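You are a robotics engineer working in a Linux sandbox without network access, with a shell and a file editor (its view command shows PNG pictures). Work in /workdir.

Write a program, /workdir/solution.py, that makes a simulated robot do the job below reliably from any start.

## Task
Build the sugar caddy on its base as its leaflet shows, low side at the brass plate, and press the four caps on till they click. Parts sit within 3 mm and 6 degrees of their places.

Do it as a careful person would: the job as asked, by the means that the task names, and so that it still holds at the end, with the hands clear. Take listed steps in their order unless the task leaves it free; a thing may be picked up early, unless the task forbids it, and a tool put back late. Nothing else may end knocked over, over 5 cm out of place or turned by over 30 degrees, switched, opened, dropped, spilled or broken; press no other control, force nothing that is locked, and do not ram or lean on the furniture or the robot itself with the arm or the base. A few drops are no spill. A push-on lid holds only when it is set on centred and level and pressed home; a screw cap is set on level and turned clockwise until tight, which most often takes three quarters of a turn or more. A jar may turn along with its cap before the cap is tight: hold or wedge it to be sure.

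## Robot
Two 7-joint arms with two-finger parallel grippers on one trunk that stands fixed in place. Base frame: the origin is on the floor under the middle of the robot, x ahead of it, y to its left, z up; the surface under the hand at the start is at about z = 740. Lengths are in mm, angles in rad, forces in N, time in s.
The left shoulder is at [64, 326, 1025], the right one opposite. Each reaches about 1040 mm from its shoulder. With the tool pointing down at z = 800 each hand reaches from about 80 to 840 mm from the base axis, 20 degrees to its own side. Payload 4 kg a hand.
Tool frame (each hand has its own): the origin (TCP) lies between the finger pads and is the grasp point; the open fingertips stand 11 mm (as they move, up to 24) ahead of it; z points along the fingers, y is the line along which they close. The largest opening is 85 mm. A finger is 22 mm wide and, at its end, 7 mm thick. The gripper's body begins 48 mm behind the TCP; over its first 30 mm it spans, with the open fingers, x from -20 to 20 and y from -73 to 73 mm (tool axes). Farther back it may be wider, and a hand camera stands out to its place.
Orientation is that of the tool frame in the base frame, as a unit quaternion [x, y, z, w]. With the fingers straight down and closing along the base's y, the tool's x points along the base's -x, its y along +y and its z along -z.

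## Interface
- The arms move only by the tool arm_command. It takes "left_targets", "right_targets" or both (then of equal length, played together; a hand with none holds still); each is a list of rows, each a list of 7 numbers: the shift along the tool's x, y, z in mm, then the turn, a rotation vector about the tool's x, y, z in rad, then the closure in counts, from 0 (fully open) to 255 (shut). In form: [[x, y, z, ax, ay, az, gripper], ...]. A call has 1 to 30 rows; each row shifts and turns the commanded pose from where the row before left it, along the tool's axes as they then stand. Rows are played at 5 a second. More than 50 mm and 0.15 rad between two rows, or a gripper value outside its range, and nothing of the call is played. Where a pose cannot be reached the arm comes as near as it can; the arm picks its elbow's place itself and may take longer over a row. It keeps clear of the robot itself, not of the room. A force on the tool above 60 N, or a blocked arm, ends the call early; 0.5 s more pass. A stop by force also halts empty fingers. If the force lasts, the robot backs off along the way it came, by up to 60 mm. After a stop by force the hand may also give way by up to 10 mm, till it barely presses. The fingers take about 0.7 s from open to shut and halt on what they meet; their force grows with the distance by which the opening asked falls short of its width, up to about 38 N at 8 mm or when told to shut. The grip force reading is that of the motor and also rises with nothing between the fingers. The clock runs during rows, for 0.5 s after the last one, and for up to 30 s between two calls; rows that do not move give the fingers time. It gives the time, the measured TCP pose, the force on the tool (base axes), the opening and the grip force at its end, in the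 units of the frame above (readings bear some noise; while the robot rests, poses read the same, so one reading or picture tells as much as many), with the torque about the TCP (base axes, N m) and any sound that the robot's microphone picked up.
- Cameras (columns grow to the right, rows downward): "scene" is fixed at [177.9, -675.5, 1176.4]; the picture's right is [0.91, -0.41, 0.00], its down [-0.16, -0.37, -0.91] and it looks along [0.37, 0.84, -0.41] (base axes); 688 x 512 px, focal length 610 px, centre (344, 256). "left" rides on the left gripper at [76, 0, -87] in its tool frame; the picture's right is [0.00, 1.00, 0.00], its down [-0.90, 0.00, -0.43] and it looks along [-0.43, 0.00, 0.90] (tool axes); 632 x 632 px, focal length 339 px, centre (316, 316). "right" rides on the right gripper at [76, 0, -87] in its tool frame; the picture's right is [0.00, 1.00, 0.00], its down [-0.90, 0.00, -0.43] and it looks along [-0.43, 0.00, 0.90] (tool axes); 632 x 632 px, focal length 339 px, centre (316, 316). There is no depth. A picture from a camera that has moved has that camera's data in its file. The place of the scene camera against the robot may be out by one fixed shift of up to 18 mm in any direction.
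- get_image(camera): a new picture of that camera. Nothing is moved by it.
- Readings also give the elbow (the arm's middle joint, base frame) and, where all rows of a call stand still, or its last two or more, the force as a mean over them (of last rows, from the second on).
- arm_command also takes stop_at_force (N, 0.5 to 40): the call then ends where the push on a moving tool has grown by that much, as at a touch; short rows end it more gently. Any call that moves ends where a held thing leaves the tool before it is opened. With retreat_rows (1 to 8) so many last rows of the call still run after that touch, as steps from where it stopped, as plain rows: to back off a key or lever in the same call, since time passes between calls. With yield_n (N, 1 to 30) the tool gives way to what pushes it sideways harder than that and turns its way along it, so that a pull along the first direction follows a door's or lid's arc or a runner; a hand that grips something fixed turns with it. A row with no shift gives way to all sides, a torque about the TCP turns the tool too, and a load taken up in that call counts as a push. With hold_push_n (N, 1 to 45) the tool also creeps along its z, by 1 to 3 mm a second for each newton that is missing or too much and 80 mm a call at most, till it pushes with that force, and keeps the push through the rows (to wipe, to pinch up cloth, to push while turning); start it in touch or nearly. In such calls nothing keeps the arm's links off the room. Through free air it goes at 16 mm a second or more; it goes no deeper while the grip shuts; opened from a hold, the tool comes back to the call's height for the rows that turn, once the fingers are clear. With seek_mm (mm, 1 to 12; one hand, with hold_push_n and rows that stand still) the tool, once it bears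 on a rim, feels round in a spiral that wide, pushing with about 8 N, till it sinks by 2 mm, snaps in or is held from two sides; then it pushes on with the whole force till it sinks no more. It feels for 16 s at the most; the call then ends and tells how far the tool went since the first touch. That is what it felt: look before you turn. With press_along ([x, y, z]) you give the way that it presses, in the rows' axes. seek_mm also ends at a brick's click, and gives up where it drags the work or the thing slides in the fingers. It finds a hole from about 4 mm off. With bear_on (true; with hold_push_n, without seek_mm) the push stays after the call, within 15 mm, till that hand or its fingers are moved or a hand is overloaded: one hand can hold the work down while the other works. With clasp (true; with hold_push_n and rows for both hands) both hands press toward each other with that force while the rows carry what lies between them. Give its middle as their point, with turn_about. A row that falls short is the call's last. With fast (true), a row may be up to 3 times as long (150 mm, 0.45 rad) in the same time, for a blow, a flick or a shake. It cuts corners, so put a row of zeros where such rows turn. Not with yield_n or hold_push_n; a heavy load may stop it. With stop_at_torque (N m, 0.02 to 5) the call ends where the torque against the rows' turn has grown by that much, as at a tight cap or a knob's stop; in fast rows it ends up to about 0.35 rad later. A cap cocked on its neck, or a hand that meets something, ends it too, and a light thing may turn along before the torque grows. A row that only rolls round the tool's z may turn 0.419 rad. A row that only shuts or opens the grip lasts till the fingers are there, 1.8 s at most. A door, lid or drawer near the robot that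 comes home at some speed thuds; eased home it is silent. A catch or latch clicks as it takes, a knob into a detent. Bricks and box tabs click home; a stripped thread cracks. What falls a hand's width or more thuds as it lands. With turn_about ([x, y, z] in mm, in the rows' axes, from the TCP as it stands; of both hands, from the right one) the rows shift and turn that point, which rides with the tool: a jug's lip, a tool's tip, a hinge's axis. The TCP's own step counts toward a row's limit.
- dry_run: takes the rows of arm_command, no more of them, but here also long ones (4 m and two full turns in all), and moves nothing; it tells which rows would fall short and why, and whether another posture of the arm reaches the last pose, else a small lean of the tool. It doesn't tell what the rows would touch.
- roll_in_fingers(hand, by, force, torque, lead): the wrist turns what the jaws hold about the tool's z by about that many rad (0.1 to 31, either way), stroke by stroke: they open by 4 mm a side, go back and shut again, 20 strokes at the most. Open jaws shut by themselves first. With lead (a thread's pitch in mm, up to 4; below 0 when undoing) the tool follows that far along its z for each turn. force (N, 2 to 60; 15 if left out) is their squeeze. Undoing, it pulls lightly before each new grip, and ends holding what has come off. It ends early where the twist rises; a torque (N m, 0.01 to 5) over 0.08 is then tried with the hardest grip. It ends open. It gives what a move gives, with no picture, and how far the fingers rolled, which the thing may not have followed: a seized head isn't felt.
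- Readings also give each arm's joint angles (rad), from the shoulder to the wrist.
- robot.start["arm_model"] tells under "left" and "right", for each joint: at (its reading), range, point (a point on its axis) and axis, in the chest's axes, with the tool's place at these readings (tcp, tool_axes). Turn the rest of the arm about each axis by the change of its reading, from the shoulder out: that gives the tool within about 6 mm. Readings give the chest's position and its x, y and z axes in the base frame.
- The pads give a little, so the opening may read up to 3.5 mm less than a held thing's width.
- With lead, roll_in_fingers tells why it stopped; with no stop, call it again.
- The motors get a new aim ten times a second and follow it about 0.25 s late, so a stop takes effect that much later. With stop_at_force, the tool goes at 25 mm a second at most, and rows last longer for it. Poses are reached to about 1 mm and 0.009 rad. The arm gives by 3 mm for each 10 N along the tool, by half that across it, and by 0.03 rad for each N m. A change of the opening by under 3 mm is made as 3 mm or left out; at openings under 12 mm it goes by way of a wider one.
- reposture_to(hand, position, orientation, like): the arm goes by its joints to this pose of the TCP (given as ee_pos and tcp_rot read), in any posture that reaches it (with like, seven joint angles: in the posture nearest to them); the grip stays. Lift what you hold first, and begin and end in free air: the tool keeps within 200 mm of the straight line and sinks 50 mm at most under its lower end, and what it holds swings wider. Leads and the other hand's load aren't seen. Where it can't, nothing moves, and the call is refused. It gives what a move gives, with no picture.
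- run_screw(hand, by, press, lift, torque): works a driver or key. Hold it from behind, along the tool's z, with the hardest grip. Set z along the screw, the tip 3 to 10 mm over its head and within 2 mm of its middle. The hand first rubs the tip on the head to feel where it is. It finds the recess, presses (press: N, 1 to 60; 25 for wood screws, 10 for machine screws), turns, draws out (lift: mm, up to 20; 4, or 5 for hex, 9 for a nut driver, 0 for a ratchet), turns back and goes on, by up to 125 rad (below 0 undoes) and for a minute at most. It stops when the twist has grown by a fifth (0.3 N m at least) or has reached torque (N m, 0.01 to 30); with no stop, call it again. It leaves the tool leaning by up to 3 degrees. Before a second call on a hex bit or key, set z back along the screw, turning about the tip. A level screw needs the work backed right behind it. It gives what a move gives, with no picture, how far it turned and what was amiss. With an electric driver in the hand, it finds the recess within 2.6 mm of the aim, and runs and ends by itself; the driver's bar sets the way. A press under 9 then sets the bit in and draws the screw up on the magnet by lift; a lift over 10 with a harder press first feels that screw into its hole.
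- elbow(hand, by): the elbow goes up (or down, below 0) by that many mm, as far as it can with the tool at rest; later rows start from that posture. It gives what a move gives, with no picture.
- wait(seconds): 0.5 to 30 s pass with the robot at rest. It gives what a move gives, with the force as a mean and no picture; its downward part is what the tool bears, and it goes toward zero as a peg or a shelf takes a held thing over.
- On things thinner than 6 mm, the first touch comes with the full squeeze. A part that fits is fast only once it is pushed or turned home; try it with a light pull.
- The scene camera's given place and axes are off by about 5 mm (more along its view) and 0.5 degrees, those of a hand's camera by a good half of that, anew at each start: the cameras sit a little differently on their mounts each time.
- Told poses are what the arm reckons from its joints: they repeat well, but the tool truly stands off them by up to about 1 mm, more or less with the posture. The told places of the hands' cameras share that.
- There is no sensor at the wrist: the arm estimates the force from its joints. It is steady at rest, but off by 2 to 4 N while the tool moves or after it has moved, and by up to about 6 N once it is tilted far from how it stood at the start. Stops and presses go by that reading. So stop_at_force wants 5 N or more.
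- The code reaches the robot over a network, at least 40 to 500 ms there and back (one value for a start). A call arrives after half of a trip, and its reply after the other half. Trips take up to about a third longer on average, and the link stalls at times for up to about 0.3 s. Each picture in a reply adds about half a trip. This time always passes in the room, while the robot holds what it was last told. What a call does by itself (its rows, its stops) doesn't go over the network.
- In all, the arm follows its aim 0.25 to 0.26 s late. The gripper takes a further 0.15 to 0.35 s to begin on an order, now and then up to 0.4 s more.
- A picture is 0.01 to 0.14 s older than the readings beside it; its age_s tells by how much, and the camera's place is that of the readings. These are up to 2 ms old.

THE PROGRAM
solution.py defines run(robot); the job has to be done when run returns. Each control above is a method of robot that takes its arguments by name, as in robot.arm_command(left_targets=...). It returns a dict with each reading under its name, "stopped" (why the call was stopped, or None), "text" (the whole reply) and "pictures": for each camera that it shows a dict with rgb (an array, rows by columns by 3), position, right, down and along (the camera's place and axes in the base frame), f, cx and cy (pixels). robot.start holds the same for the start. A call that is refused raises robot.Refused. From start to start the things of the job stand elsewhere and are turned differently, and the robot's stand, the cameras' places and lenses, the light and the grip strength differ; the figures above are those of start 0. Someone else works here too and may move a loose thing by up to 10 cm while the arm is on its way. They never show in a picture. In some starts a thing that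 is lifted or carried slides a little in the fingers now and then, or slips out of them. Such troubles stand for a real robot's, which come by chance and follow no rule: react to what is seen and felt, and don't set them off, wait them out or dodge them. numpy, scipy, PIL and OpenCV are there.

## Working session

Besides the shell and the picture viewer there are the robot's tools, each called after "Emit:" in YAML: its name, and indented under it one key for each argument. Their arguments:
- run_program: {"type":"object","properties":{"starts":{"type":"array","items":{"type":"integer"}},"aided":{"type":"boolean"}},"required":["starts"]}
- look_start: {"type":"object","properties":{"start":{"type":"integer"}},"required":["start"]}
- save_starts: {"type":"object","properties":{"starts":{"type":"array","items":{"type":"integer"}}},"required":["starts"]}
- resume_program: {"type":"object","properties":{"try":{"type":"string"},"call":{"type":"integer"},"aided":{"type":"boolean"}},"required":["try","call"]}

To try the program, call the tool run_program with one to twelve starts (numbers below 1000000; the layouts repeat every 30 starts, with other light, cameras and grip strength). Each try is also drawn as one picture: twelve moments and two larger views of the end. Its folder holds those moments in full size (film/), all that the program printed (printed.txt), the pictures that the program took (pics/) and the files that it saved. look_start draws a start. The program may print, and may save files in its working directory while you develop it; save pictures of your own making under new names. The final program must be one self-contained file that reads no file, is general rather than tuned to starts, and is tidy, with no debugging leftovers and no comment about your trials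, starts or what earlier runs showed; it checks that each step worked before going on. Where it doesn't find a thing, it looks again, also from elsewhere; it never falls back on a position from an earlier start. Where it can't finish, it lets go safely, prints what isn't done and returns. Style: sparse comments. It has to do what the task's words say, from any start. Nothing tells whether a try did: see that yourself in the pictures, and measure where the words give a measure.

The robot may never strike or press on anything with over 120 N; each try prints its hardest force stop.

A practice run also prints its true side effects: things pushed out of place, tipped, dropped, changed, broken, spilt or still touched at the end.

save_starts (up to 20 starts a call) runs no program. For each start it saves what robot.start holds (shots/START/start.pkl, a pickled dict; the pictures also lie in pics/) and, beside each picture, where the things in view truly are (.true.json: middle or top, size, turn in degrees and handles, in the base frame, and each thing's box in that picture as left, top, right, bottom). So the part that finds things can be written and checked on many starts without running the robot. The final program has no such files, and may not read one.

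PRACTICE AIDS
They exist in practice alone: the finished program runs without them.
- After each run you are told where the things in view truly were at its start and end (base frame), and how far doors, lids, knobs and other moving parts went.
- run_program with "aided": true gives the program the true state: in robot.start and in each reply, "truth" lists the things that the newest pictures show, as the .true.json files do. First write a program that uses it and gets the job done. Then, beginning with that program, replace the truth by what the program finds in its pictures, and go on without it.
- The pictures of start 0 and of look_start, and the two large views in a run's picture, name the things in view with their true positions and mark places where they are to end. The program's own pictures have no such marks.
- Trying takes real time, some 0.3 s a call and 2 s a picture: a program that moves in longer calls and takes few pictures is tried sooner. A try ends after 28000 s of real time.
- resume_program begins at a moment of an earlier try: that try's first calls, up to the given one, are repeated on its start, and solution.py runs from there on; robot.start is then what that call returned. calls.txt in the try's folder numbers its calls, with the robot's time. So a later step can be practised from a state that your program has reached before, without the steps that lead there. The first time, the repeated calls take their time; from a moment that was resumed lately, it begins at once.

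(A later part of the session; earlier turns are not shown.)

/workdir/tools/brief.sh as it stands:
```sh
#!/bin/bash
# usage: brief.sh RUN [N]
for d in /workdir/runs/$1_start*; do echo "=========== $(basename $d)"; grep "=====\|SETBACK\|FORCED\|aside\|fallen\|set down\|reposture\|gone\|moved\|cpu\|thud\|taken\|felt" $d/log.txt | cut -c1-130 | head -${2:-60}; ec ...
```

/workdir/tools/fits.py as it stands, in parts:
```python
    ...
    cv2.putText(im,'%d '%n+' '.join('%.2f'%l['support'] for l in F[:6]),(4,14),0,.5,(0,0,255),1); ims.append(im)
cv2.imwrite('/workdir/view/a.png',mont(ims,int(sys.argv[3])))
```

Emit:
run_program:
  starts: [15,18,19,20,21,22]

```text
start 15: the program ran to its end; ended at 906 s after 658 calls; force stops 0; side effects: none; picture: runs/045_start15/film.png
truly, at the start (base frame, mm): caddy base middle [440.0, 6.0, 750.0], turned -91.0 degrees; short post middle [263.0, 51.0, 776.0], turned -53.0 degrees; short post middle [290.0, 109.0, 776.0], turned -81.0 degrees; tall post middle [225.0, 241.0, 792.0], turned -26.0 degrees; tall post middle [233.0, -62.0, 792.0], turned 44.0 degrees; low front board middle [405.0, 362.0, 775.0], turned 0.0 degrees; tall back board middle [405.0, 266.0, 791.0], turned 0.0 degrees; long divider middle [405.0, 314.0, 777.0], turned 0.0 degrees; long divider middle [405.0, 218.0, 777.0], turned 0.0 degrees; sloped end board middle [460.0, -218.0, 790.0], turned 0.0 degrees; sloped end board middle [460.0, -314.0, 790.0], turned 0.0 degrees; sloped divider middle [460.0, -266.0, 791.0], turned 0.0 degrees; sloped divider middle [460.0, -362.0, 791.0], turned 0.0 degrees; brass post cap middle [330.0, -222.0, 747.0], turned -94.0 degrees; brass post cap middle [266.0, -178.0, 747.0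], turned -27.0 degrees; brass post cap middle [343.0, -172.0, 747.0], turned -4.0 degrees
truly, at the end (base frame, mm): caddy base middle [440.0, 5.0, 750.0], turned -91.0 degrees; short post middle [360.0, -111.0, 784.0], turned -1.0 degrees; short post middle [364.0, 125.0, 784.0], turned -91.0 degrees; tall post middle [520.0, 122.0, 800.0], turned 179.0 degrees; tall post middle [516.0, -114.0, 800.0], turned 89.0 degrees; low front board middle [362.0, 7.0, 783.0], turned -91.0 degrees; tall back board middle [518.0, 4.0, 799.0], turned 89.0 degrees; long divider middle [415.0, 5.0, 785.0], turned -91.0 degrees; long divider middle [467.0, 4.0, 785.0], turned 89.0 degrees; sloped end board middle [443.0, 123.0, 798.0], turned -1.0 degrees; sloped end board middle [438.0, -113.0, 798.0], turned -1.0 degrees; sloped divider middle [440.0, -34.0, 799.0], turned -1.0 degrees; sloped divider middle [441.0, 44.0, 799.0], turned -1.0 degrees; brass post cap middle [360.0, -111.0, 819.0], turned 54.0 degrees; brass post cap middle [364.0, 125.0, 819.0], turned 151.0 degrees; brass post cap middle [516.0, -114.0, 851.0], turned 84.0 degrees
Setback: the cap is not where it was

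start 18: the program ran to its end; ended at 908 s after 563 calls; force stops 0; side effects: none; picture: runs/045_start18/film.png
truly, at the start (base frame, mm): caddy base middle [471.0, -36.0, 750.0], turned -89.0 degrees; short post middle [484.0, -227.0, 776.0], turned -174.0 degrees; short post middle [275.0, 99.0, 776.0], turned 68.0 degrees; tall post middle [312.0, -175.0, 792.0], turned -46.0 degrees; tall post middle [309.0, -84.0, 792.0], turned -80.0 degrees; low front board middle [455.0, 312.0, 775.0], turned 0.0 degrees; tall back board middle [455.0, 216.0, 791.0], turned 0.0 degrees; long divider middle [455.0, 264.0, 777.0], turned 0.0 degrees; long divider middle [455.0, 168.0, 777.0], turned 0.0 degrees; sloped end board middle [510.0, -268.0, 790.0], turned 0.0 degrees; sloped end board middle [510.0, -364.0, 790.0], turned 0.0 degrees; sloped divider middle [510.0, -316.0, 791.0], turned 0.0 degrees; sloped divider middle [510.0, -412.0, 791.0], turned 0.0 degrees; brass post cap middle [344.0, -357.0, 747.0], turned -12.0 degrees; brass post cap middle [295.0, -239.0, 747.0], turned 57.0 degrees; brass post cap middle [379.0, -296.0, 747.0], turned -122.0 degrees
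truly, at the end (base frame, mm): caddy base middle [471.0, -36.0, 750.0], turned -89.0 degrees; short post middle [396.0, -156.0, 784.0], turned 1.0 degrees; short post middle [391.0, 79.0, 784.0], turned -88.0 degrees; tall post middle [547.0, 84.0, 800.0], turned -179.0 degrees; tall post middle [552.0, -153.0, 800.0], turned 91.0 degrees; low front board middle [394.0, -39.0, 783.0], turned -89.0 degrees; tall back board middle [550.0, -34.0, 799.0], turned 91.0 degrees; long divider middle [446.0, -37.0, 785.0], turned 91.0 degrees; long divider middle [498.0, -36.0, 785.0], turned 91.0 degrees; sloped end board middle [474.0, -155.0, 798.0], turned 1.0 degrees; sloped end board middle [469.0, 82.0, 798.0], turned 2.0 degrees; sloped divider middle [473.0, -75.0, 799.0], turned 2.0 degrees; sloped divider middle [471.0, 3.0, 799.0], turned 1.0 degrees; brass post cap middle [396.0, -156.0, 819.0], turned 19.0 degrees; brass post cap middle [391.0, 79.0, 819.0], turned -122.0 degrees; brass post cap middle [547.0, 84.0, 851.0], turned 180.0 degrees
Setback: the tall post faces another way

start 19: the program ran to its end; ended at 975 s after 628 calls; force stops 0; side effects: none; picture: runs/045_start19/film.png
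truly, at the start (base frame, mm): caddy base middle [501.0, -17.0, 750.0], turned -85.0 degrees; short post middle [255.0, 152.0, 776.0], turned 161.0 degrees; short post middle [333.0, -157.0, 776.0], turned 127.0 degrees; tall post middle [452.0, 178.0, 792.0], turned -77.0 degrees; tall post middle [350.0, -70.0, 792.0], turned -4.0 degrees; low front board middle [455.0, 362.0, 775.0], turned 0.0 degrees; tall back board middle [455.0, 266.0, 791.0], turned 0.0 degrees; long divider middle [455.0, 314.0, 777.0], turned 0.0 degrees; long divider middle [455.0, 218.0, 777.0], turned 0.0 degrees; sloped end board middle [510.0, -218.0, 790.0], turned 0.0 degrees; sloped end board middle [510.0, -314.0, 790.0], turned 0.0 degrees; sloped divider middle [510.0, -266.0, 791.0], turned 0.0 degrees; sloped divider middle [510.0, -362.0, 791.0], turned 0.0 degrees; brass post cap middle [273.0, -261.0, 747.0], turned -9.0 degrees; brass post cap middle [346.0, -309.0, 747.0], turned 56.0 degrees; brass post cap middle [329.0, -222.0, 747.0], turned -86.0 degrees
truly, at the end (base frame, mm): caddy base middle [501.0, -17.0, 750.0], turned -85.0 degrees; short post middle [413.0, 94.0, 784.0], turned -85.0 degrees; short post middle [434.0, -142.0, 784.0], turned 5.0 degrees; tall post middle [569.0, 108.0, 800.0], turned -175.0 degrees; tall post middle [589.0, -128.0, 800.0], turned 95.0 degrees; low front board middle [423.0, -23.0, 783.0], turned -85.0 degrees; tall back board middle [579.0, -10.0, 799.0], turned -85.0 degrees; long divider middle [476.0, -19.0, 785.0], turned -85.0 degrees; long divider middle [528.0, -14.0, 785.0], turned -85.0 degrees; sloped end board middle [512.0, -135.0, 798.0], turned 5.0 degrees; sloped end board middle [491.0, 101.0, 798.0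], turned 5.0 degrees; sloped divider middle [505.0, -56.0, 799.0], turned 5.0 degrees; sloped divider middle [499.0, 23.0, 799.0], turned 5.0 degrees; brass post cap middle [434.0, -142.0, 819.0], turned -4.0 degrees; brass post cap middle [413.0, 94.0, 819.0], turned 90.0 degrees; brass post cap middle [589.0, -128.0, 851.0], turned 9.0 degrees

start 20: the program ran to its end; ended at 1027 s after 747 calls; force stops 0; side effects: none; picture: runs/045_start20/film.png
truly, at the start (base frame, mm): caddy base middle [425.0, -19.0, 750.0], turned -90.0 degrees; short post middle [562.0, 50.0, 776.0], turned 6.0 degrees; short post middle [215.0, 195.0, 776.0], turned 63.0 degrees; tall post middle [244.0, -3.0, 792.0], turned 167.0 degrees; tall post middle [325.0, -393.0, 792.0], turned -104.0 degrees; low front board middle [405.0, 362.0, 775.0], turned 0.0 degrees; tall back board middle [405.0, 266.0, 791.0], turned 0.0 degrees; long divider middle [405.0, 314.0, 777.0], turned 0.0 degrees; long divider middle [405.0, 218.0, 777.0], turned 0.0 degrees; sloped end board middle [460.0, -218.0, 790.0], turned 0.0 degrees; sloped end board middle [460.0, -314.0, 790.0], turned 0.0 degrees; sloped divider middle [460.0, -266.0, 791.0], turned 0.0 degrees; sloped divider middle [460.0, -362.0, 791.0], turned 0.0 degrees; brass post cap middle [255.0, -268.0, 747.0], turned -40.0 degrees; brass post cap middle [238.0, -336.0, 747.0], turned 48.0 degrees; brass post cap middle [244.0, -167.0, 747.0], turned 173.0 degrees
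truly, at the end (base frame, mm): caddy base middle [425.0, -19.0, 750.0], turned -90.0 degrees; short post middle [346.0, -137.0, 784.0], turned 0.0 degrees; short post middle [348.0, 99.0, 784.0], turned -90.0 degrees; tall post middle [502.0, -138.0, 800.0], turned 90.0 degrees; tall post middle [504.0, 98.0, 800.0], turned 180.0 degrees; low front board middle [347.0, -19.0, 783.0], turned -91.0 degrees; tall back board middle [503.0, -20.0, 799.0], turned 90.0 degrees; long divider middle [400.0, -19.0, 785.0], turned 90.0 degrees; long divider middle [452.0, -19.0, 785.0], turned 90.0 degrees; sloped end board middle [426.0, 99.0, 798.0], turned 0.0 degrees; sloped end board middle [425.0, -138.0, 798.0], turned 0.0 degrees; sloped divider middle [425.0, 20.0, 799.0], turned 0.0 degrees; sloped divider middle [426.0, -58.0, 799.0], turned 0.0 degrees; brass post cap middle [348.0, 99.0, 819.0], turned 137.0 degrees; brass post cap middle [346.0, -137.0, 819.0], turned 48.0 degrees; brass post cap middle [502.0, -138.0, 851.0], turned -107.0 degrees
Setback: the long divider does not go in
Setback: the cap is not where it was

start 21: the program ran to its end; ended at 986 s after 663 calls; force stops 0; side effects: none; picture: runs/045_start21/film.png
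truly, at the start (base frame, mm): caddy base middle [509.0, 86.0, 750.0], turned -99.0 degrees; short post middle [528.0, 280.0, 776.0], turned 91.0 degrees; short post middle [280.0, 28.0, 776.0], turned 157.0 degrees; tall post middle [277.0, 101.0, 792.0], turned 166.0 degrees; tall post middle [288.0, 166.0, 792.0], turned 132.0 degrees; low front board middle [455.0, 462.0, 775.0], turned 0.0 degrees; tall back board middle [455.0, 366.0, 791.0], turned 0.0 degrees; long divider middle [455.0, 414.0, 777.0], turned 0.0 degrees; long divider middle [455.0, 318.0, 777.0], turned 0.0 degrees; sloped end board middle [510.0, -118.0, 790.0], turned 0.0 degrees; sloped end board middle [510.0, -214.0, 790.0], turned 0.0 degrees; sloped divider middle [510.0, -166.0, 791.0], turned 0.0 degrees; sloped divider middle [510.0, -262.0, 791.0], turned 0.0 degrees; brass post cap middle [312.0, -84.0, 747.0], turned 155.0 degrees; brass post cap middle [382.0, -169.0, 747.0], turned -148.0 degrees; brass post cap middle [382.0, -106.0, 747.0], turned -153.0 degrees
truly, at the end (base frame, mm): caddy base middle [509.0, 86.0, 750.0], turned -99.0 degrees; short post middle [414.0, -19.0, 784.0], turned -9.0 degrees; short post middle [451.0, 214.0, 784.0], turned -99.0 degrees; tall post middle [605.0, 190.0, 800.0], turned 171.0 degrees; tall post middle [568.0, -43.0, 800.0], turned 81.0 degrees; low front board middle [432.0, 98.0, 783.0], turned -99.0 degrees; tall back board middle [587.0, 73.0, 799.0], turned -99.0 degrees; long divider middle [483.0, 89.0, 785.0], turned -99.0 degrees; long divider middle [535.0, 81.0, 785.0], turned -99.0 degrees; sloped end board middle [528.0, 202.0, 798.0], turned -9.0 degrees; sloped end board middle [491.0, -31.0, 798.0],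 turned -9.0 degrees; sloped divider middle [503.0, 47.0, 799.0], turned -9.0 degrees; sloped divider middle [516.0, 124.0, 799.0], turned -9.0 degrees; brass post cap middle [451.0, 214.0, 819.0], turned -34.0 degrees; brass post cap middle [414.0, -19.0, 819.0], turned 23.0 degrees; brass post cap middle [605.0, 190.0, 851.0], turned 19.0 degrees
Setback: the cap is not where it was

start 22: the program ran to its end; ended at 1195 s after 714 calls; force stops 0; side effects: none; picture: runs/045_start22/film.png
truly, at the start (base frame, mm): caddy base middle [445.0, 6.0, 750.0], turned -92.0 degrees; short post middle [297.0, 163.0, 776.0], turned -121.0 degrees; short post middle [345.0, -207.0, 776.0], turned -41.0 degrees; tall post middle [276.0, -59.0, 792.0], turned 170.0 degrees; tall post middle [261.0, 51.0, 792.0], turned -8.0 degrees; low front board middle [405.0, 362.0, 775.0], turned 0.0 degrees; tall back board middle [405.0, 266.0, 791.0], turned 0.0 degrees; long divider middle [405.0, 314.0, 777.0], turned 0.0 degrees; long divider middle [405.0, 218.0, 777.0], turned 0.0 degrees; sloped end board middle [460.0, -218.0, 790.0], turned 0.0 degrees; sloped end board middle [460.0, -314.0, 790.0], turned 0.0 degrees; sloped divider middle [460.0, -266.0, 791.0], turned 0.0 degrees; sloped divider middle [460.0, -362.0, 791.0], turned 0.0 degrees; brass post cap middle [290.0, -214.0, 747.0], turned 169.0 degrees; brass post cap middle [310.0, -281.0, 747.0], turned 7.0 degrees; brass post cap middle [384.0, -421.0, 747.0], turned 39.0 degrees
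truly, at the end (base frame, mm): caddy base middle [445.0, 6.0, 750.0], turned -92.0 degrees; short post middle [372.0, 127.0, 784.0], turned -92.0 degrees; short post middle [364.0, -109.0, 784.0], turned -2.0 degrees; tall post middle [520.0, -114.0, 800.0], turned 88.0 degrees; tall post middle [527.0, 122.0, 800.0], turned 178.0 degrees; low front board middle [367.0, 9.0, 783.0], turned 88.0 degrees; tall back board middle [524.0, 4.0, 799.0], turned 88.0 degrees; long divider middle [420.0, 8.0, 785.0], turned 88.0 degrees; long divider middle [472.0, 6.0, 785.0], turned 88.0 degrees; sloped end board middle [450.0, 125.0, 798.0], turned -2.0 degrees; sloped end board middle [442.0, -112.0, 798.0], turned -2.0 degrees; sloped divider middle [447.0, 46.0, 799.0], turned -2.0 degrees; sloped divider middle [445.0, -32.0, 799.0], turned -2.0 degrees; brass post cap middle [372.0, 127.0, 819.0], turned -107.0 degrees; brass post cap middle [364.0, -109.0, 819.0], turned 112.0 degrees; brass post cap middle [527.0, 122.0, 851.0], turned -57.0 degrees
Setback: the short post slipped out of the fingers
Setback: the cap is not where it was
Setback: the cap slipped out of the fingers
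Setback: the cap slipped out of the fingers
```

```bash
cd /workdir; tools/brief.sh 045 80 | grep -v "=====.*\(post\|board\|divider\)" | cut -c1-120; ls runs/045_start15 | grep -v '^v' ; ls runs/045_start15/film
```

```text
=========== 045_start15
p-1 c3 reposture right True [-1.17 0.12 -0.56]
p12 c52 reposture left True [1.26 -0.36 1.57]
p58 c222 reposture right True [-1.73 0.39 -1.45]
p108 c412 ===== cap left 0 [266.63 -177.33 740.00] [-118.00 -78.00 52.00] -0.00
p115 c444 ===== cap left 1.62 [281.84 -330.73 740.00] [118.00 -78.00 52.00] 0.12
p117 c450 SETBACK the cap is not where it was
p120 c465 reposture left True [0.12 0.10 0.89]
p123 c475 ===== cap right 1.83 [301.96 -383.97 740.00] [118.00 -78.00 52.00] -0.12
p130 c528 aside 9.25 [356.00 -294.00 740.00] False
p130 c533 set down [0.58 0.05 18.98] [0.00 0.40 1.20]
p130 c535 ===== cap right 1.40 [356.00 -294.00 740.00] [-118.00 78.00 84.00] -0.00
p138 c570 ===== cap left 0 [330.31 -221.07 740.00] [118.00 -78.00 52.00] -0.00
p145 c604 ===== cap right 0 [343.74 -171.11 740.00] [118.00 78.00 84.00] -0.00
p154 c649 felt -0.34
p154 c656 felt -0.70
p154 c658 cpu 58.02
dry failures: 1
=========== 045_start18
p2 c16 reposture left True [0.14 0.11 0.91]
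p12 c52 reposture left True [0.12 0.10 0.88]
p20 c79 reposture right True [-1.66 0.27 -1.25]
p29 c111 SETBACK the tall post faces another way
p38 c142 reposture right True [0.35 0.13 1.16]
p99 c363 reposture right True [-1.70 0.30 -1.32]
p115 c423 ===== cap left 0 [295.49 -239.33 740.00] [-118.00 -78.00 52.00] -0.00
p115 c426 reposture right True [0.31 0.13 1.11]
p122 c458 ===== cap right 0.67 [344.47 -356.84 740.00] [118.00 -78.00 52.00] -0.00
p129 c491 ===== cap right 0.88 [379.31 -296.10 740.00] [-118.00 78.00 84.00] -0.00
p135 c520 ===== cap right 0.10 [355.84 -430.56 740.00] [118.00 78.00 84.00] -0.00
p142 c560 felt -1.23
p142 c562 reposture right True [-0.16 0.08 0.55]
p142 c563 cpu 50.17
dry failures: 0
=========== 045_start19
p-1 c3 reposture right True [-1.22 0.12 -0.61]
p12 c52 reposture left True [1.26 -0.29 1.66]
p20 c81 reposture right True [-1.16 0.11 -0.56]
p28 c110 reposture left True [-1.16 0.12 -0.55]
p35 c138 reposture right True [0.26 0.12 1.04]
p83 c305 reposture right True [0.44 0.17 1.31]
p113 c423 ===== cap left 0.00 [329.43 -221.64 740.00] [118.00 -78.00 52.00] -0.00
p113 c426 reposture right True [0.34 0.11 1.14]
p122 c488 aside 9.08 [320.00 -6.00 740.00] False
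p122 c493 set down [0.73 -0.22 18.18] [-1.30 1.60 0.80]
p122 c495 ===== cap right 0 [320.00 -6.00 740.00] [118.00 78.00 84.00] -0.00
p128 c526 ===== cap left 0.01 [273.83 -260.94 740.00] [118.00 -78.00 52.00] -0.00
p128 c529 reposture right True [0.25 0.11 1.03]
p134 c560 ===== cap right 0.47 [346.78 -308.54 740.00] [-118.00 -78.00 52.00] -0.00
p140 c591 ===== cap right 2.29 [464.95 -409.18 740.00] [-118.00 78.00 84.00] 0.12
p147 c627 reposture right True [0.14 0.10 0.90]
p147 c628 cpu 53.66
dry failures: 0
=========== 045_start20
p-1 c3 reposture right True [-1.30 0.13 -0.72]
p12 c52 reposture left True [1.27 -0.35 1.60]
p21 c83 reposture right True [-1.47 0.18 -0.95]
p62 c229 reposture right True [-1.73 0.42 -1.49]
p63 c236 reposture right True [-0.06 0.09 0.68]
p106 c381 SETBACK the long divider does not go in
p107 c383 aside 2.16 [405.44 313.63 753.41] False
p108 c388 set down [3.99 -0.72 5.91] [-0.40 0.60 -2.30]
p142 c511 ===== cap left 0.07 [244.36 -166.47 740.00] [-118.00 -78.00 52.00] -0.00
p150 c569 aside 9.33 [248.00 -150.00 740.00] False
p150 c574 set down [-0.02 0.50 19.67] [2.30 -1.00 -2.00]
p150 c576 ===== cap left 1.13 [248.00 -150.00 740.00] [118.00 78.00 84.00] -0.00
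p157 c610 ===== cap left 0.07 [254.71 -267.14 740.00] [-118.00 -78.00 52.00] -0.00
p165 c644 ===== cap left 1.49 [238.24 -335.15 740.00] [118.00 -78.00 52.00] -0.00
p172 c675 ===== cap left 0.01 [324.14 -236.60 740.00] [-118.00 78.00 84.00] -0.00
p174 c681 SETBACK the cap is not where it was
p177 c697 reposture left True [0.46 0.14 1.30]
p180 c707 ===== cap left 0.21 [380.84 -210.16 740.00] [-118.00 78.00 84.00] -0.00
p180 c710 reposture right True [0.16 0.10 0.93]
p188 c747 cpu 59.27
dry failures: 0
=========== 045_start21
p27 c101 reposture left True [-0.13 0.08 0.59]
p56 c197 reposture left True [-1.67 0.26 -1.25]
p74 c264 reposture left True [0.38 0.13 1.19]
p101 c365 reposture left True [-1.32 0.15 -0.76]
p118 c427 ===== cap left 0 [313.01 -83.51 740.00] [-118.00 -78.00 52.00] -0.00
p118 c430 reposture right True [-0.07 0.07 0.66]
p124 c460 ===== cap left 0.10 [304.82 -264.70 740.00] [118.00 -78.00 52.00] -0.00
p126 c466 SETBACK the cap is not where it was
p132 c491 ===== cap left 0 [276.14 -177.59 740.00] [118.00 -78.00 52.00] -0.00
p132 c494 reposture right True [0.41 0.14 1.24]
p139 c530 reposture left True [0.11 0.11 0.87]
p140 c554 aside 9.50 [374.00 192.00 740.00] False
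p140 c561 set down [0.67 -0.42 18.69] [3.20 -1.90 -0.20]
p140 c563 ===== cap right 0 [374.00 192.00 740.00] [118.00 78.00 84.00] -0.00
p147 c595 ===== cap left 0 [382.66 -168.43 740.00] [118.00 -78.00 52.00] -0.00
p153 c628 ===== cap left 0 [382.71 -105.17 740.00] [-118.00 78.00 84.00] -0.00
p160 c663 cpu 50.48
dry failures: 4
=========== 045_start22
p-1 c3 reposture right True [0.08 0.09 0.83]
p2 c17 reposture left True [0.01 0.09 0.75]
p12 c53 reposture left True [1.25 -0.35 1.57]
p26 c99 SETBACK the short post slipped out of the fingers
p32 c126 reposture right True [0.07 0.09 0.83]
p46 c179 reposture right True [-0.14 0.08 0.58]
p64 c242 reposture left True [-1.29 0.13 -0.70]
p74 c279 reposture right True [-1.35 0.16 -0.79]
p123 c463 ===== cap left 0 [290.01 -213.91 740.00] [-118.00 -78.00 52.00] -0.00
p125 c471 SETBACK the cap is not where it was
p131 c496 ===== cap left 0 [216.46 -151.89 740.00] [-118.00 -78.00 52.00] -0.00
p131 c499 reposture right True [0.18 0.09 0.94]
p134 c512 SETBACK the cap slipped out of the fingers
p134 c516 reposture left True [-0.12 0.09 0.60]
p140 c539 ===== cap right 0 [275.62 59.25 740.00] [-118.00 -78.00 52.00] -0.00
p147 c573 ===== cap left 0.07 [225.74 -260.32 740.00] [118.00 -78.00 52.00] -0.00
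p154 c605 ===== cap left 0.36 [309.88 -280.03 740.00] [-118.00 78.00 84.00] -0.00
p157 c618 SETBACK the cap slipped out of the fingers
p163 c643 ===== cap right 0 [383.83 -421.33 740.00] [118.00 78.00 84.00] -0.00
p170 c674 ===== cap left 0 [304.32 -210.68 740.00] [-118.00 78.00 84.00] -0.00
p178 c713 reposture left True [-0.04 0.10 0.70]
p178 c714 cpu 59.51
dry failures: 0
calls.txt
film
film.png
fits.pkl
log.txt
pics
printed.txt
solution.py
00_0s.png
01_31s.png
02_90s.png
03_114s.png
04_164s.png
05_207s.png
06_297s.png
07_373s.png
08_513s.png
09_636s.png
10_829s.png
11_906s.png
```

View /workdir/runs/045_start22/film.png

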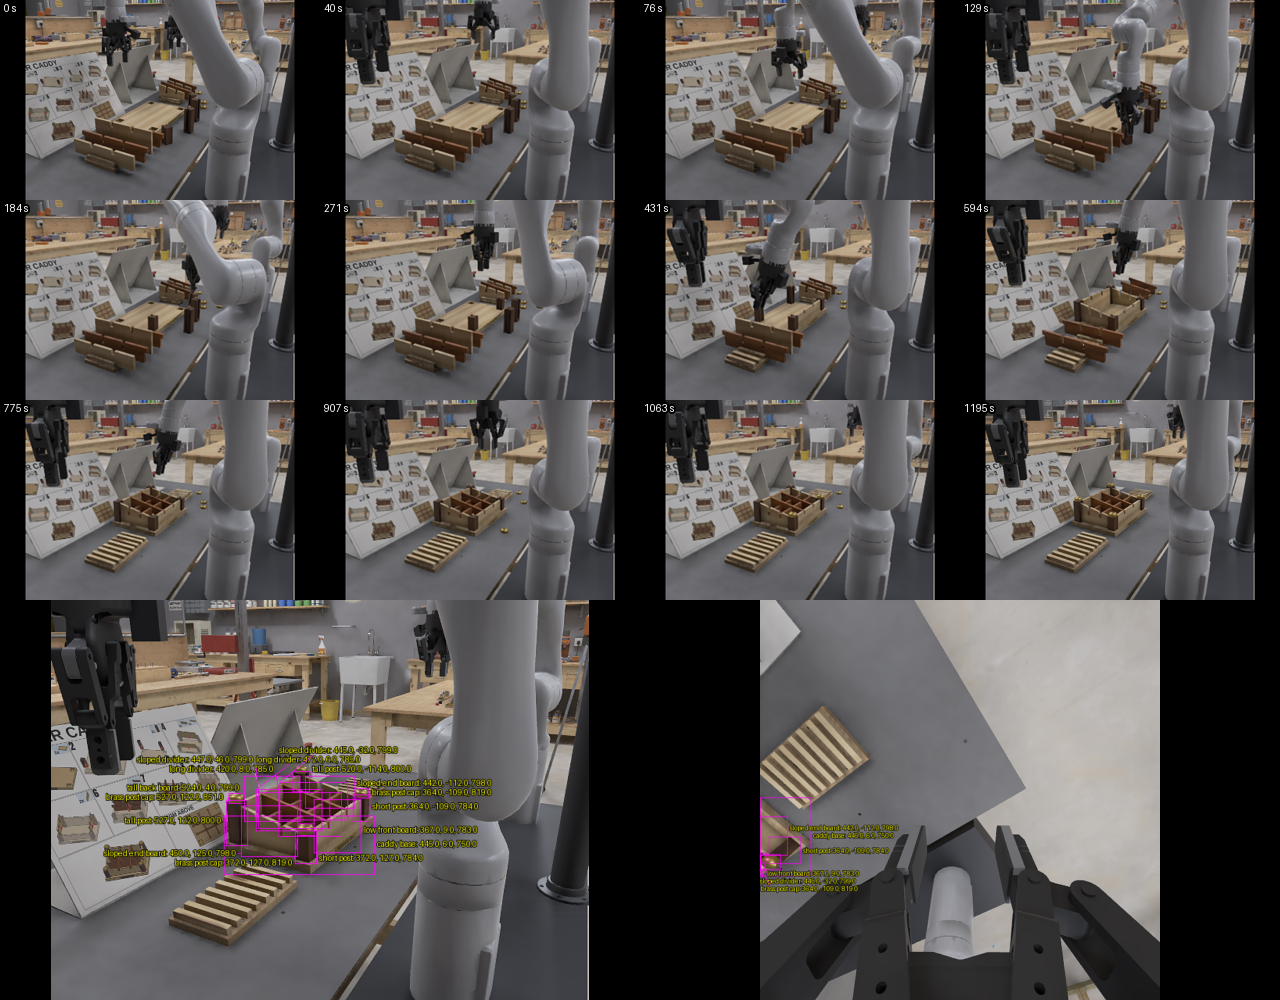

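```bash
cd /workdir; ls runs/045_start15/pics | tail -4; cat > tools/ends.py <<'EOF'
import sys,glob,cv2,numpy as np,json
tiles=[]
for run in sys.argv[1:]:
  for d in sorted(glob.glob('/workdir/runs/%s_start*'%run)):
    p=sorted(glob.glob(d+'/pics/*.png')+glob.glob(d+'/pics/*.jpg'),key=lambda s:int(s.split('/')[-1].split('_')[0]))[-1]
    im=cv2.imread(p); e=cv2.imread(sorted(glob.glob(d+'/film/*.png'))[-1])
    e=cv2.resize(e,(int(e.shape[1]*420/e.shape[0]),420))[:,60:480]
    im=cv2.resize(im,(420,420),interpolation=cv2.INTER_AREA)
    cv2.putText(im,d.split('/')[-1],(5,20),0,0.6,(0,255,255),2); tiles.append(np.hstack([im,e]))
while len(tiles)%2: tiles.append(tiles[0]*0)
cv2.imwrite('/workdir/view/a.png',np.vstack([np.hstack(tiles[i:i+2]) for i in range(0,len(tiles),2)]))
EOF
python3 tools/ends.py 045; awk '/===== long divider/{n++} n==1||n==2' runs/045_start20/log.txt | cut -c1-150 | head -120
```

```text
689_right.json
689_right.png
692_right.json
692_right.png
p82 c304 ===== long divider right 1.47 [405.42 217.63 753.65] [0.00 26.00 0.00] 0.22
p83 c308 see 0.93 [-0.47 1.05 -0.69 | -0.2 0.1 -2.3]
p84 c310 see 0.86 [-0.51 0.36 -0.94 | -0.2 0.2 0.1]
p84 c313 gripped long divider 8.90 [0.40 -0.90 0.40] [0.38 -0.61 -0.07 | 8.0 6.4 2.6]
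p85 c314 load 0 0.82 146 [-0.22 0.01 -0.07 | 0.5 -2.1 1.0]
p86 c320 caddy 0.89 1691 [-0.20 0.11 1.91 | 1.0 1.5 -0.4]
p86 c320 load 0 0.89 141 [0.26 -0.04 2.48 | 0.2 -2.7 0.3]
p86 c320 load 15 0.90 141 [0.35 -0.05 16.98 | 0.2 -2.3 0.3]
p87 c323 caddy 0.86 1085 [0.18 -0.07 2.01 | -1.7 0.1 -0.2]
p87 c323 load 0 0.84 145 [-0.02 -0.02 0.24 | 0.2 1.1 0.6]
p87 c323 load 15 0.86 140 [0.14 0.01 17.54 | 0.2 -3.3 0.9]
p88 c325 caddy 0.87 1052 [-0.21 -0.01 0.35 | 0.3 0.1 -0.3]
p88 c325 load 0 0.87 140 [0.11 -0.01 2.67 | 0.2 -2.7 0.7]
p88 c325 load 15 0.87 140 [0.13 -0.01 17.55 | 0.2 -3.3 0.7]
p88 c325 align [0.41 0.74 -1.94 | -0.8 -7.7 -5.9]
p89 c327 caddy 0.86 1051 [0.51 -0.17 -0.35 | 0.3 -0.1 -0.1]
p89 c327 load 0 0.87 140 [0.11 -0.01 2.68 | 0.2 -2.7 0.7]
p89 c327 load 15 0.88 140 [0.13 -0.01 17.56 | 0.2 -3.2 0.7]
p89 c327 align [-0.43 -0.66 -2.26 | 2.4 3.9 1.0]
p90 c329 caddy 0.87 1053 [-0.63 0.28 -0.12 | 0.1 0.2 -0.2]
p90 c329 load 0 0.85 145 [-0.02 -0.02 0.23 | 0.2 0.9 0.6]
p90 c329 load 15 0.88 140 [0.13 -0.01 17.56 | 0.2 -3.2 0.8]
p90 c329 align [0.49 -0.30 -0.07 | -1.8 4.2 1.0]
p91 c331 caddy 0.87 1054 [0.34 -0.15 0.13 | 0.1 0.1 -0.0]
p91 c331 load 0 0.87 140 [0.11 -0.00 2.67 | 0.2 -2.7 0.8]
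p91 c331 load 15 0.87 140 [0.13 0.01 17.55 | 0.2 -3.3 1.0]
p91 c331 align [-0.53 0.39 -2.12 | 2.5 3.3 0.8]
p91 c333 EVENT 464.60 None stopped in row 3 (right hand): the force on the tool changed by as much as was asked; the commanded pose now l 18.00 8.90 [
p91 c333 down 2.42 [-0.20 -0.40 -0.10] stopped in row 3 (right hand): the force on the tool changed by as much as was asked; the commanded pose now li
p92 c338 caddy 0.87 1858 [0.03 0.06 1.99 | 0.5 0.5 -0.9]
p92 c338 placed long divider 0.00 0.88 255 [0.34 -0.88 -1.53 | 1.7 1.4 2.7]
p92 c338 ===== long divider left 1.27 [405.44 313.63 753.41] [0.00 -26.00 0.00] 0.22
p93 c344 see 0.92 [-0.44 0.22 0.09 | -0.1 0.0 0.2]
p94 c346 see 0.90 [0.28 -0.04 -0.16 | 0.0 0.2 -0.5]
p94 c349 gripped long divider 8.90 [0.60 -1.70 0.60] [0.41 0.24 0.03 | -1.7 -5.5 -2.7]
p95 c350 load 0 0.89 144 [-0.12 -0.08 0.00 | -0.3 0.1 -0.4]
p96 c356 caddy 0.82 1968 [1.09 0.65 1.49 | 0.1 -0.8 0.1]
p96 c356 load 0 0.88 145 [0.01 -0.06 1.52 | -0.2 -0.2 1.4]
p96 c356 load 15 0.90 144 [0.12 -0.04 15.62 | -0.2 0.6 1.5]
p97 c359 caddy 0.74 1423 [-0.05 -0.16 1.42 | 0.2 1.0 1.3]
p97 c359 load 0 0.90 145 [0.03 -0.01 1.17 | -0.2 -0.6 1.5]
p97 c359 load 15 0.91 144 [0.05 -0.02 14.79 | -0.2 0.3 1.5]
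p98 c361 caddy 0.70 1383 [0.01 -0.13 -0.17 | -0.0 0.3 0.4]
p98 c361 load 0 0.90 145 [0.03 -0.02 1.22 | -0.2 -0.5 1.4]
p98 c361 load 15 0.91 144 [0.05 -0.02 14.74 | -0.2 0.2 1.2]
p98 c361 align [-0.18 -0.04 -0.20 | -0.2 1.4 -0.8]
p98 c362 EVENT 501.80 None stopped in row 29 (left hand): the force on the tool changed by as much as was asked; the commanded pose now l 8.90 18.00 [
p98 c362 down 12.40 [0.10 0.00 -1.30] stopped in row 29 (left hand): the force on the tool changed by as much as was asked; the commanded pose now lie
p99 c364 caddy 0.73 1394 [0.75 -0.02 1.13 | -2.0 2.0 1.1]
p99 c364 load 0 0.90 137 [0.98 -0.05 4.81 | 0.3 1.0 0.1]
p99 c364 load 15 0.71 148 [0.13 -0.07 10.67 | 0.4 0.2 0.4]
p100 c366 caddy 0.70 1367 [-0.03 -0.05 0.12 | -0.8 0.3 0.5]
p100 c366 load 0 0.89 139 [0.97 -0.05 4.87 | 0.2 1.0 0.5]
p100 c366 load 15 0.65 151 [0.18 -0.14 9.46 | 0.6 0.2 2.1]
p100 c366 align [0.67 -0.21 0.82 | 4.0 -0.8 0.0]
p101 c368 caddy 0.69 1371 [-0.09 -0.13 -0.03 | -0.6 0.2 0.0]
p101 c368 load 0 0.90 137 [0.98 -0.05 4.84 | 0.3 1.1 0.4]
p101 c368 load 15 0.84 140 [0.21 -0.03 16.93 | 0.1 1.0 0.1]
p101 c368 align [-0.06 -0.44 0.23 | 4.1 -0.2 -0.1]
p102 c370 caddy 0.68 1364 [-0.07 0.12 0.02 | -0.7 0.1 -0.2]
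p102 c370 load 0 0.90 139 [0.97 -0.04 4.92 | 0.3 0.9 0.7]
p102 c370 load 15 0.84 140 [0.22 -0.03 16.80 | 0.1 1.0 0.0]
p102 c370 align [-0.14 0.50 0.37 | 3.9 0.7 -0.5]
p103 c372 caddy 0.69 1367 [0.00 -0.04 -0.02 | -0.7 0.1 -0.2]
p103 c372 load 0 0.90 139 [0.97 -0.04 4.98 | 0.2 1.2 0.8]
p103 c372 load 15 0.85 140 [0.21 -0.04 16.89 | 0.2 1.0 0.6]
p103 c372 align [-0.04 0.31 -0.15 | 4.8 1.8 -0.9]
p103 c373 EVENT 517.80 None stopped in row 25 (left hand): the force on the tool changed by as much as was asked; the commanded pose now l 8.90 18.00 
p103 c373 down 23.35 [-0.50 -0.60 -0.90] stopped in row 25 (left hand): the force on the tool changed by as much as was asked; the commanded pose now 
p104 c375 caddy 0.79 1386 [0.14 0.33 1.38 | 3.5 2.2 -0.1]
p104 c375 load 0 0.80 125 [0.73 -0.04 7.85 | 0.1 0.8 0.2]
p104 c375 load 15 0.64 151 [-0.13 -0.11 11.91 | 0.5 0.6 2.2]
p105 c377 caddy 0.77 1367 [0.08 -0.28 -0.02 | 0.9 0.4 -0.2]
p105 c377 load 0 0.83 124 [0.65 -0.06 8.52 | 0.1 1.0 -0.2]
p105 c377 load 15 0.66 151 [-0.11 -0.13 11.85 | 0.4 0.5 2.1]
p105 c377 align [0.22 -0.46 -0.48 | -0.6 -3.9 2.4]
p106 c379 caddy 0.78 1364 [0.03 0.02 0.05 | 0.9 0.4 0.2]
p106 c379 load 0 0.81 124 [0.70 -0.06 8.26 | 0.1 0.8 -0.1]
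p106 c379 load 15 0.66 151 [-0.11 -0.13 11.89 | 0.5 0.6 2.1]
p106 c379 align [0.13 -0.14 -0.18 | -0.2 -4.7 2.6]
p106 c380 EVENT 529.90 None stopped in row 24 (left hand): the force on the tool changed by as much as was asked; the commanded pose now l 8.90 18.00 
p106 c380 down 26.38 [-1.90 -0.20 -1.00] stopped in row 24 (left hand): the force on the tool changed by as much as was asked; the commanded pose now 
p106 c381 SETBACK the long divider does not go in
p107 c383 load 0 0.88 132 [2.46 -0.06 4.09 | 0.1 72.8 -0.1]
p107 c383 load 15 0.83 133 [3.85 -0.00 12.20 | 0.2 183.2 1.9]
p107 c383 aside 2.16 [405.44 313.63 753.41] False
p108 c386 load 0 0.83 132 [1.25 -0.04 4.29 | -0.2 46.3 -1.2]
p108 c386 load 15 0.77 134 [1.74 -0.00 16.21 | -0.3 72.5 -1.1]
p108 c388 EVENT 544.70 None stopped in row 9 (left hand): the force on the tool changed by as much as was asked; the commanded pose now li 8.90 18.00 
p108 c388 set down [3.99 -0.72 5.91] [-0.40 0.60 -2.30]
p114 c412 base again 0.82
```

View /workdir/view/a.png

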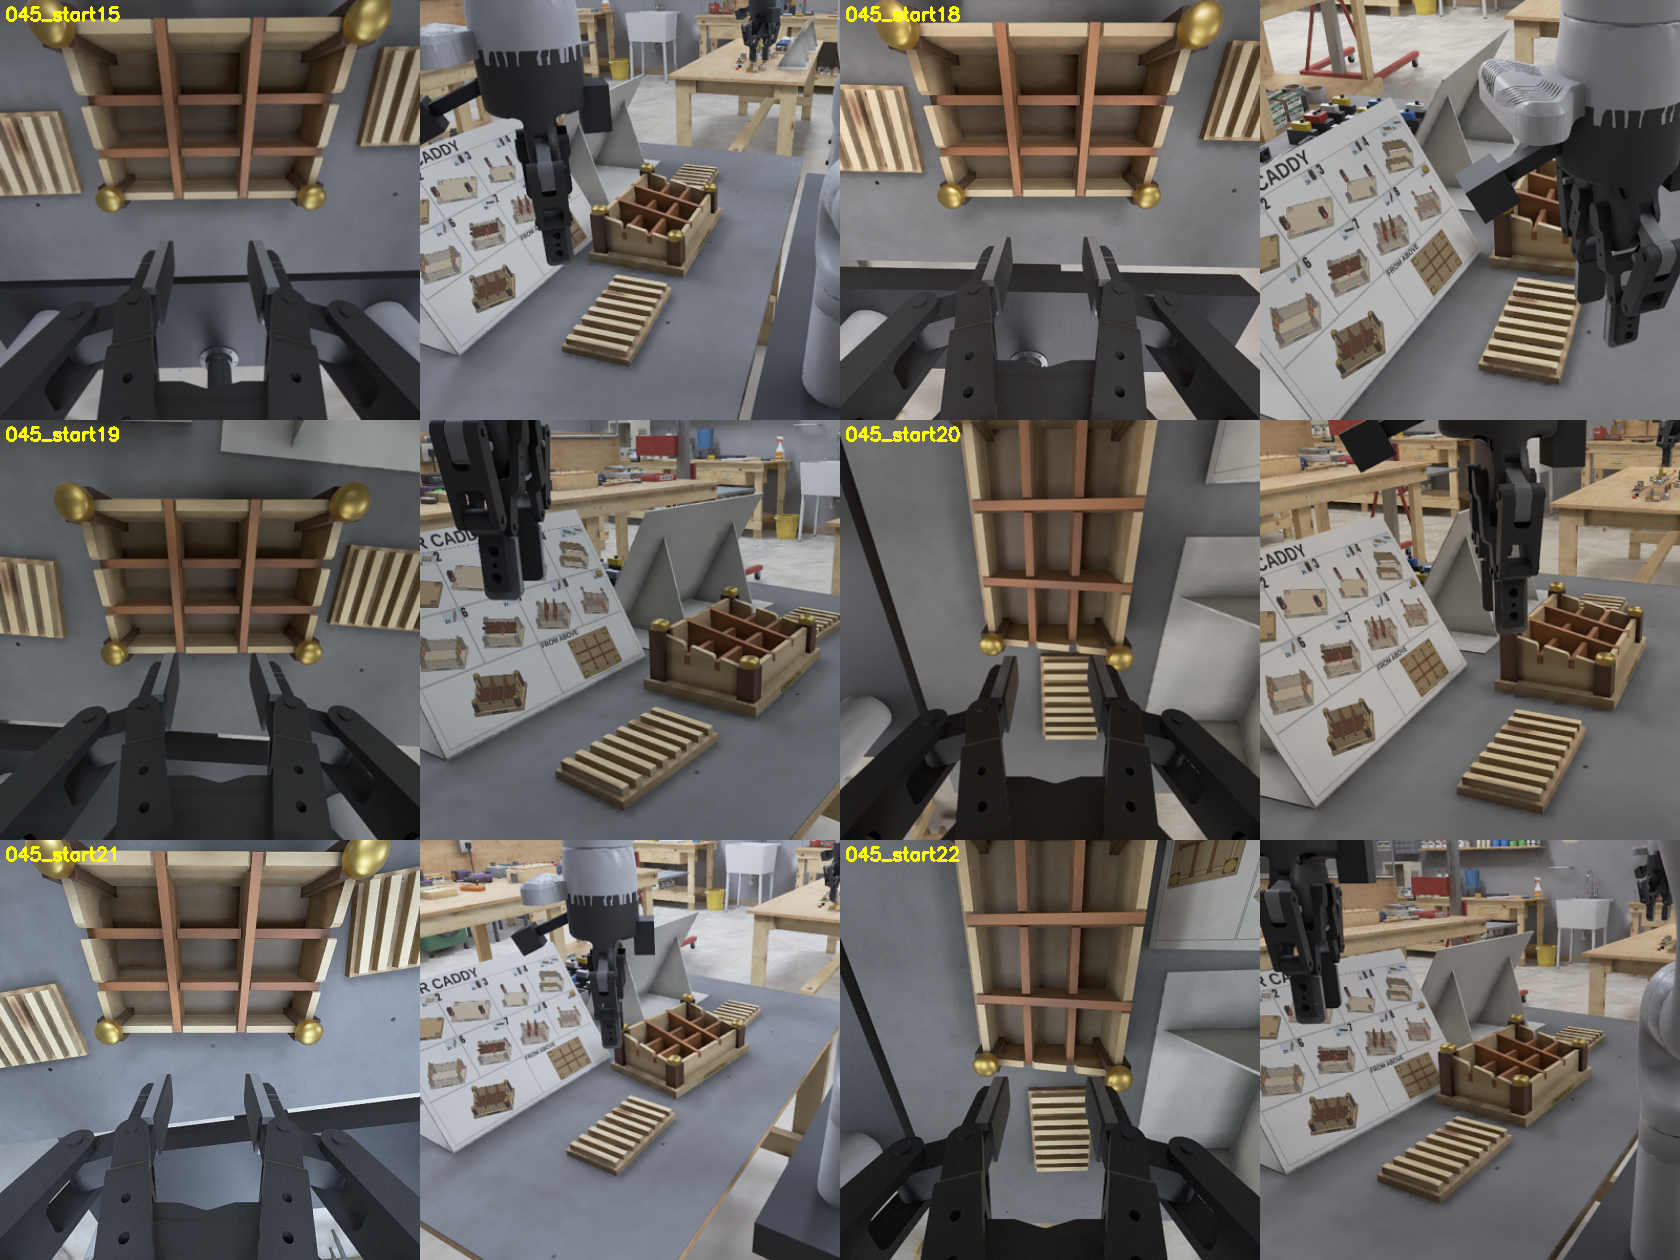

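```bash
cd /workdir; cat tools/fits.py | head -40; python3 tools/fits.py 045_start20 1.3 2 96 98 99 106
```

```text
# usage: fits.py run scale cols n1 n2 ...   draws the fits made in these pictures
exec(open('/workdir/tools/dev.py').read())
d,V,L=runlog(sys.argv[1]); sc=float(sys.argv[2]); ims=[]
for a in sys.argv[4:]:
    n=int(a.split(':')[0]); F=[l for l in L if l['n']==n]; v=runview(d,V,n,F[-1]['T'] if F else None)
    im=cv2.resize(np.ascontiguousarray((255*(v.rgb[:,:,::-1]/255.)**.7).astype(np.uint8)),None,fx=sc,fy=sc,interpolation=cv2.INTER_CUBIC if sc>1 else cv2.INTER_AREA)
    done=[]
    for l in F[::-1]:
        B=[b for b in mk(l['bodies']) if not any(b.name==o.name and norm(b.T[:3,3]-o.T[:3,3])<15 for o in done)]; done+=B
        if not B or a.endswith(':'): continue
        X,uv,nn=v.edges(B,mk(l['scene'])+[b for b in mk(l['bodies']) if not any(norm(b.T[:3,3]-o.T[:3,3])<1e-6 for o in B)])
        for p in (uv+.5)*sc-.5: cv2.circle(im,(int(round(p[0])),int(round(p[1]))),0 if sc<2.5 else 1,(0,255,0) if len(l['bodies'])>1 or B[0].name=='base' else (255,255,0),-1)
    if ':' in a and a.split(':')[1]:
        c=[int(int(x)*sc) for x in a.split(':')[1].split(',')]; im=np.ascontiguousarray(im[c[1]:c[3],c[0]:c[2]])
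    else: im=np.ascontiguousarray(im[:int(540*sc)])
    cv2.putText(im,'%d '%n+' '.join('%.2f'%l['support'] for l in F[:6]),(4,14),0,.5,(0,0,255),1); ims.append(im)
cv2.imwrite('/workdir/view/a.png',mont(ims,int(sys.argv[3])))
```

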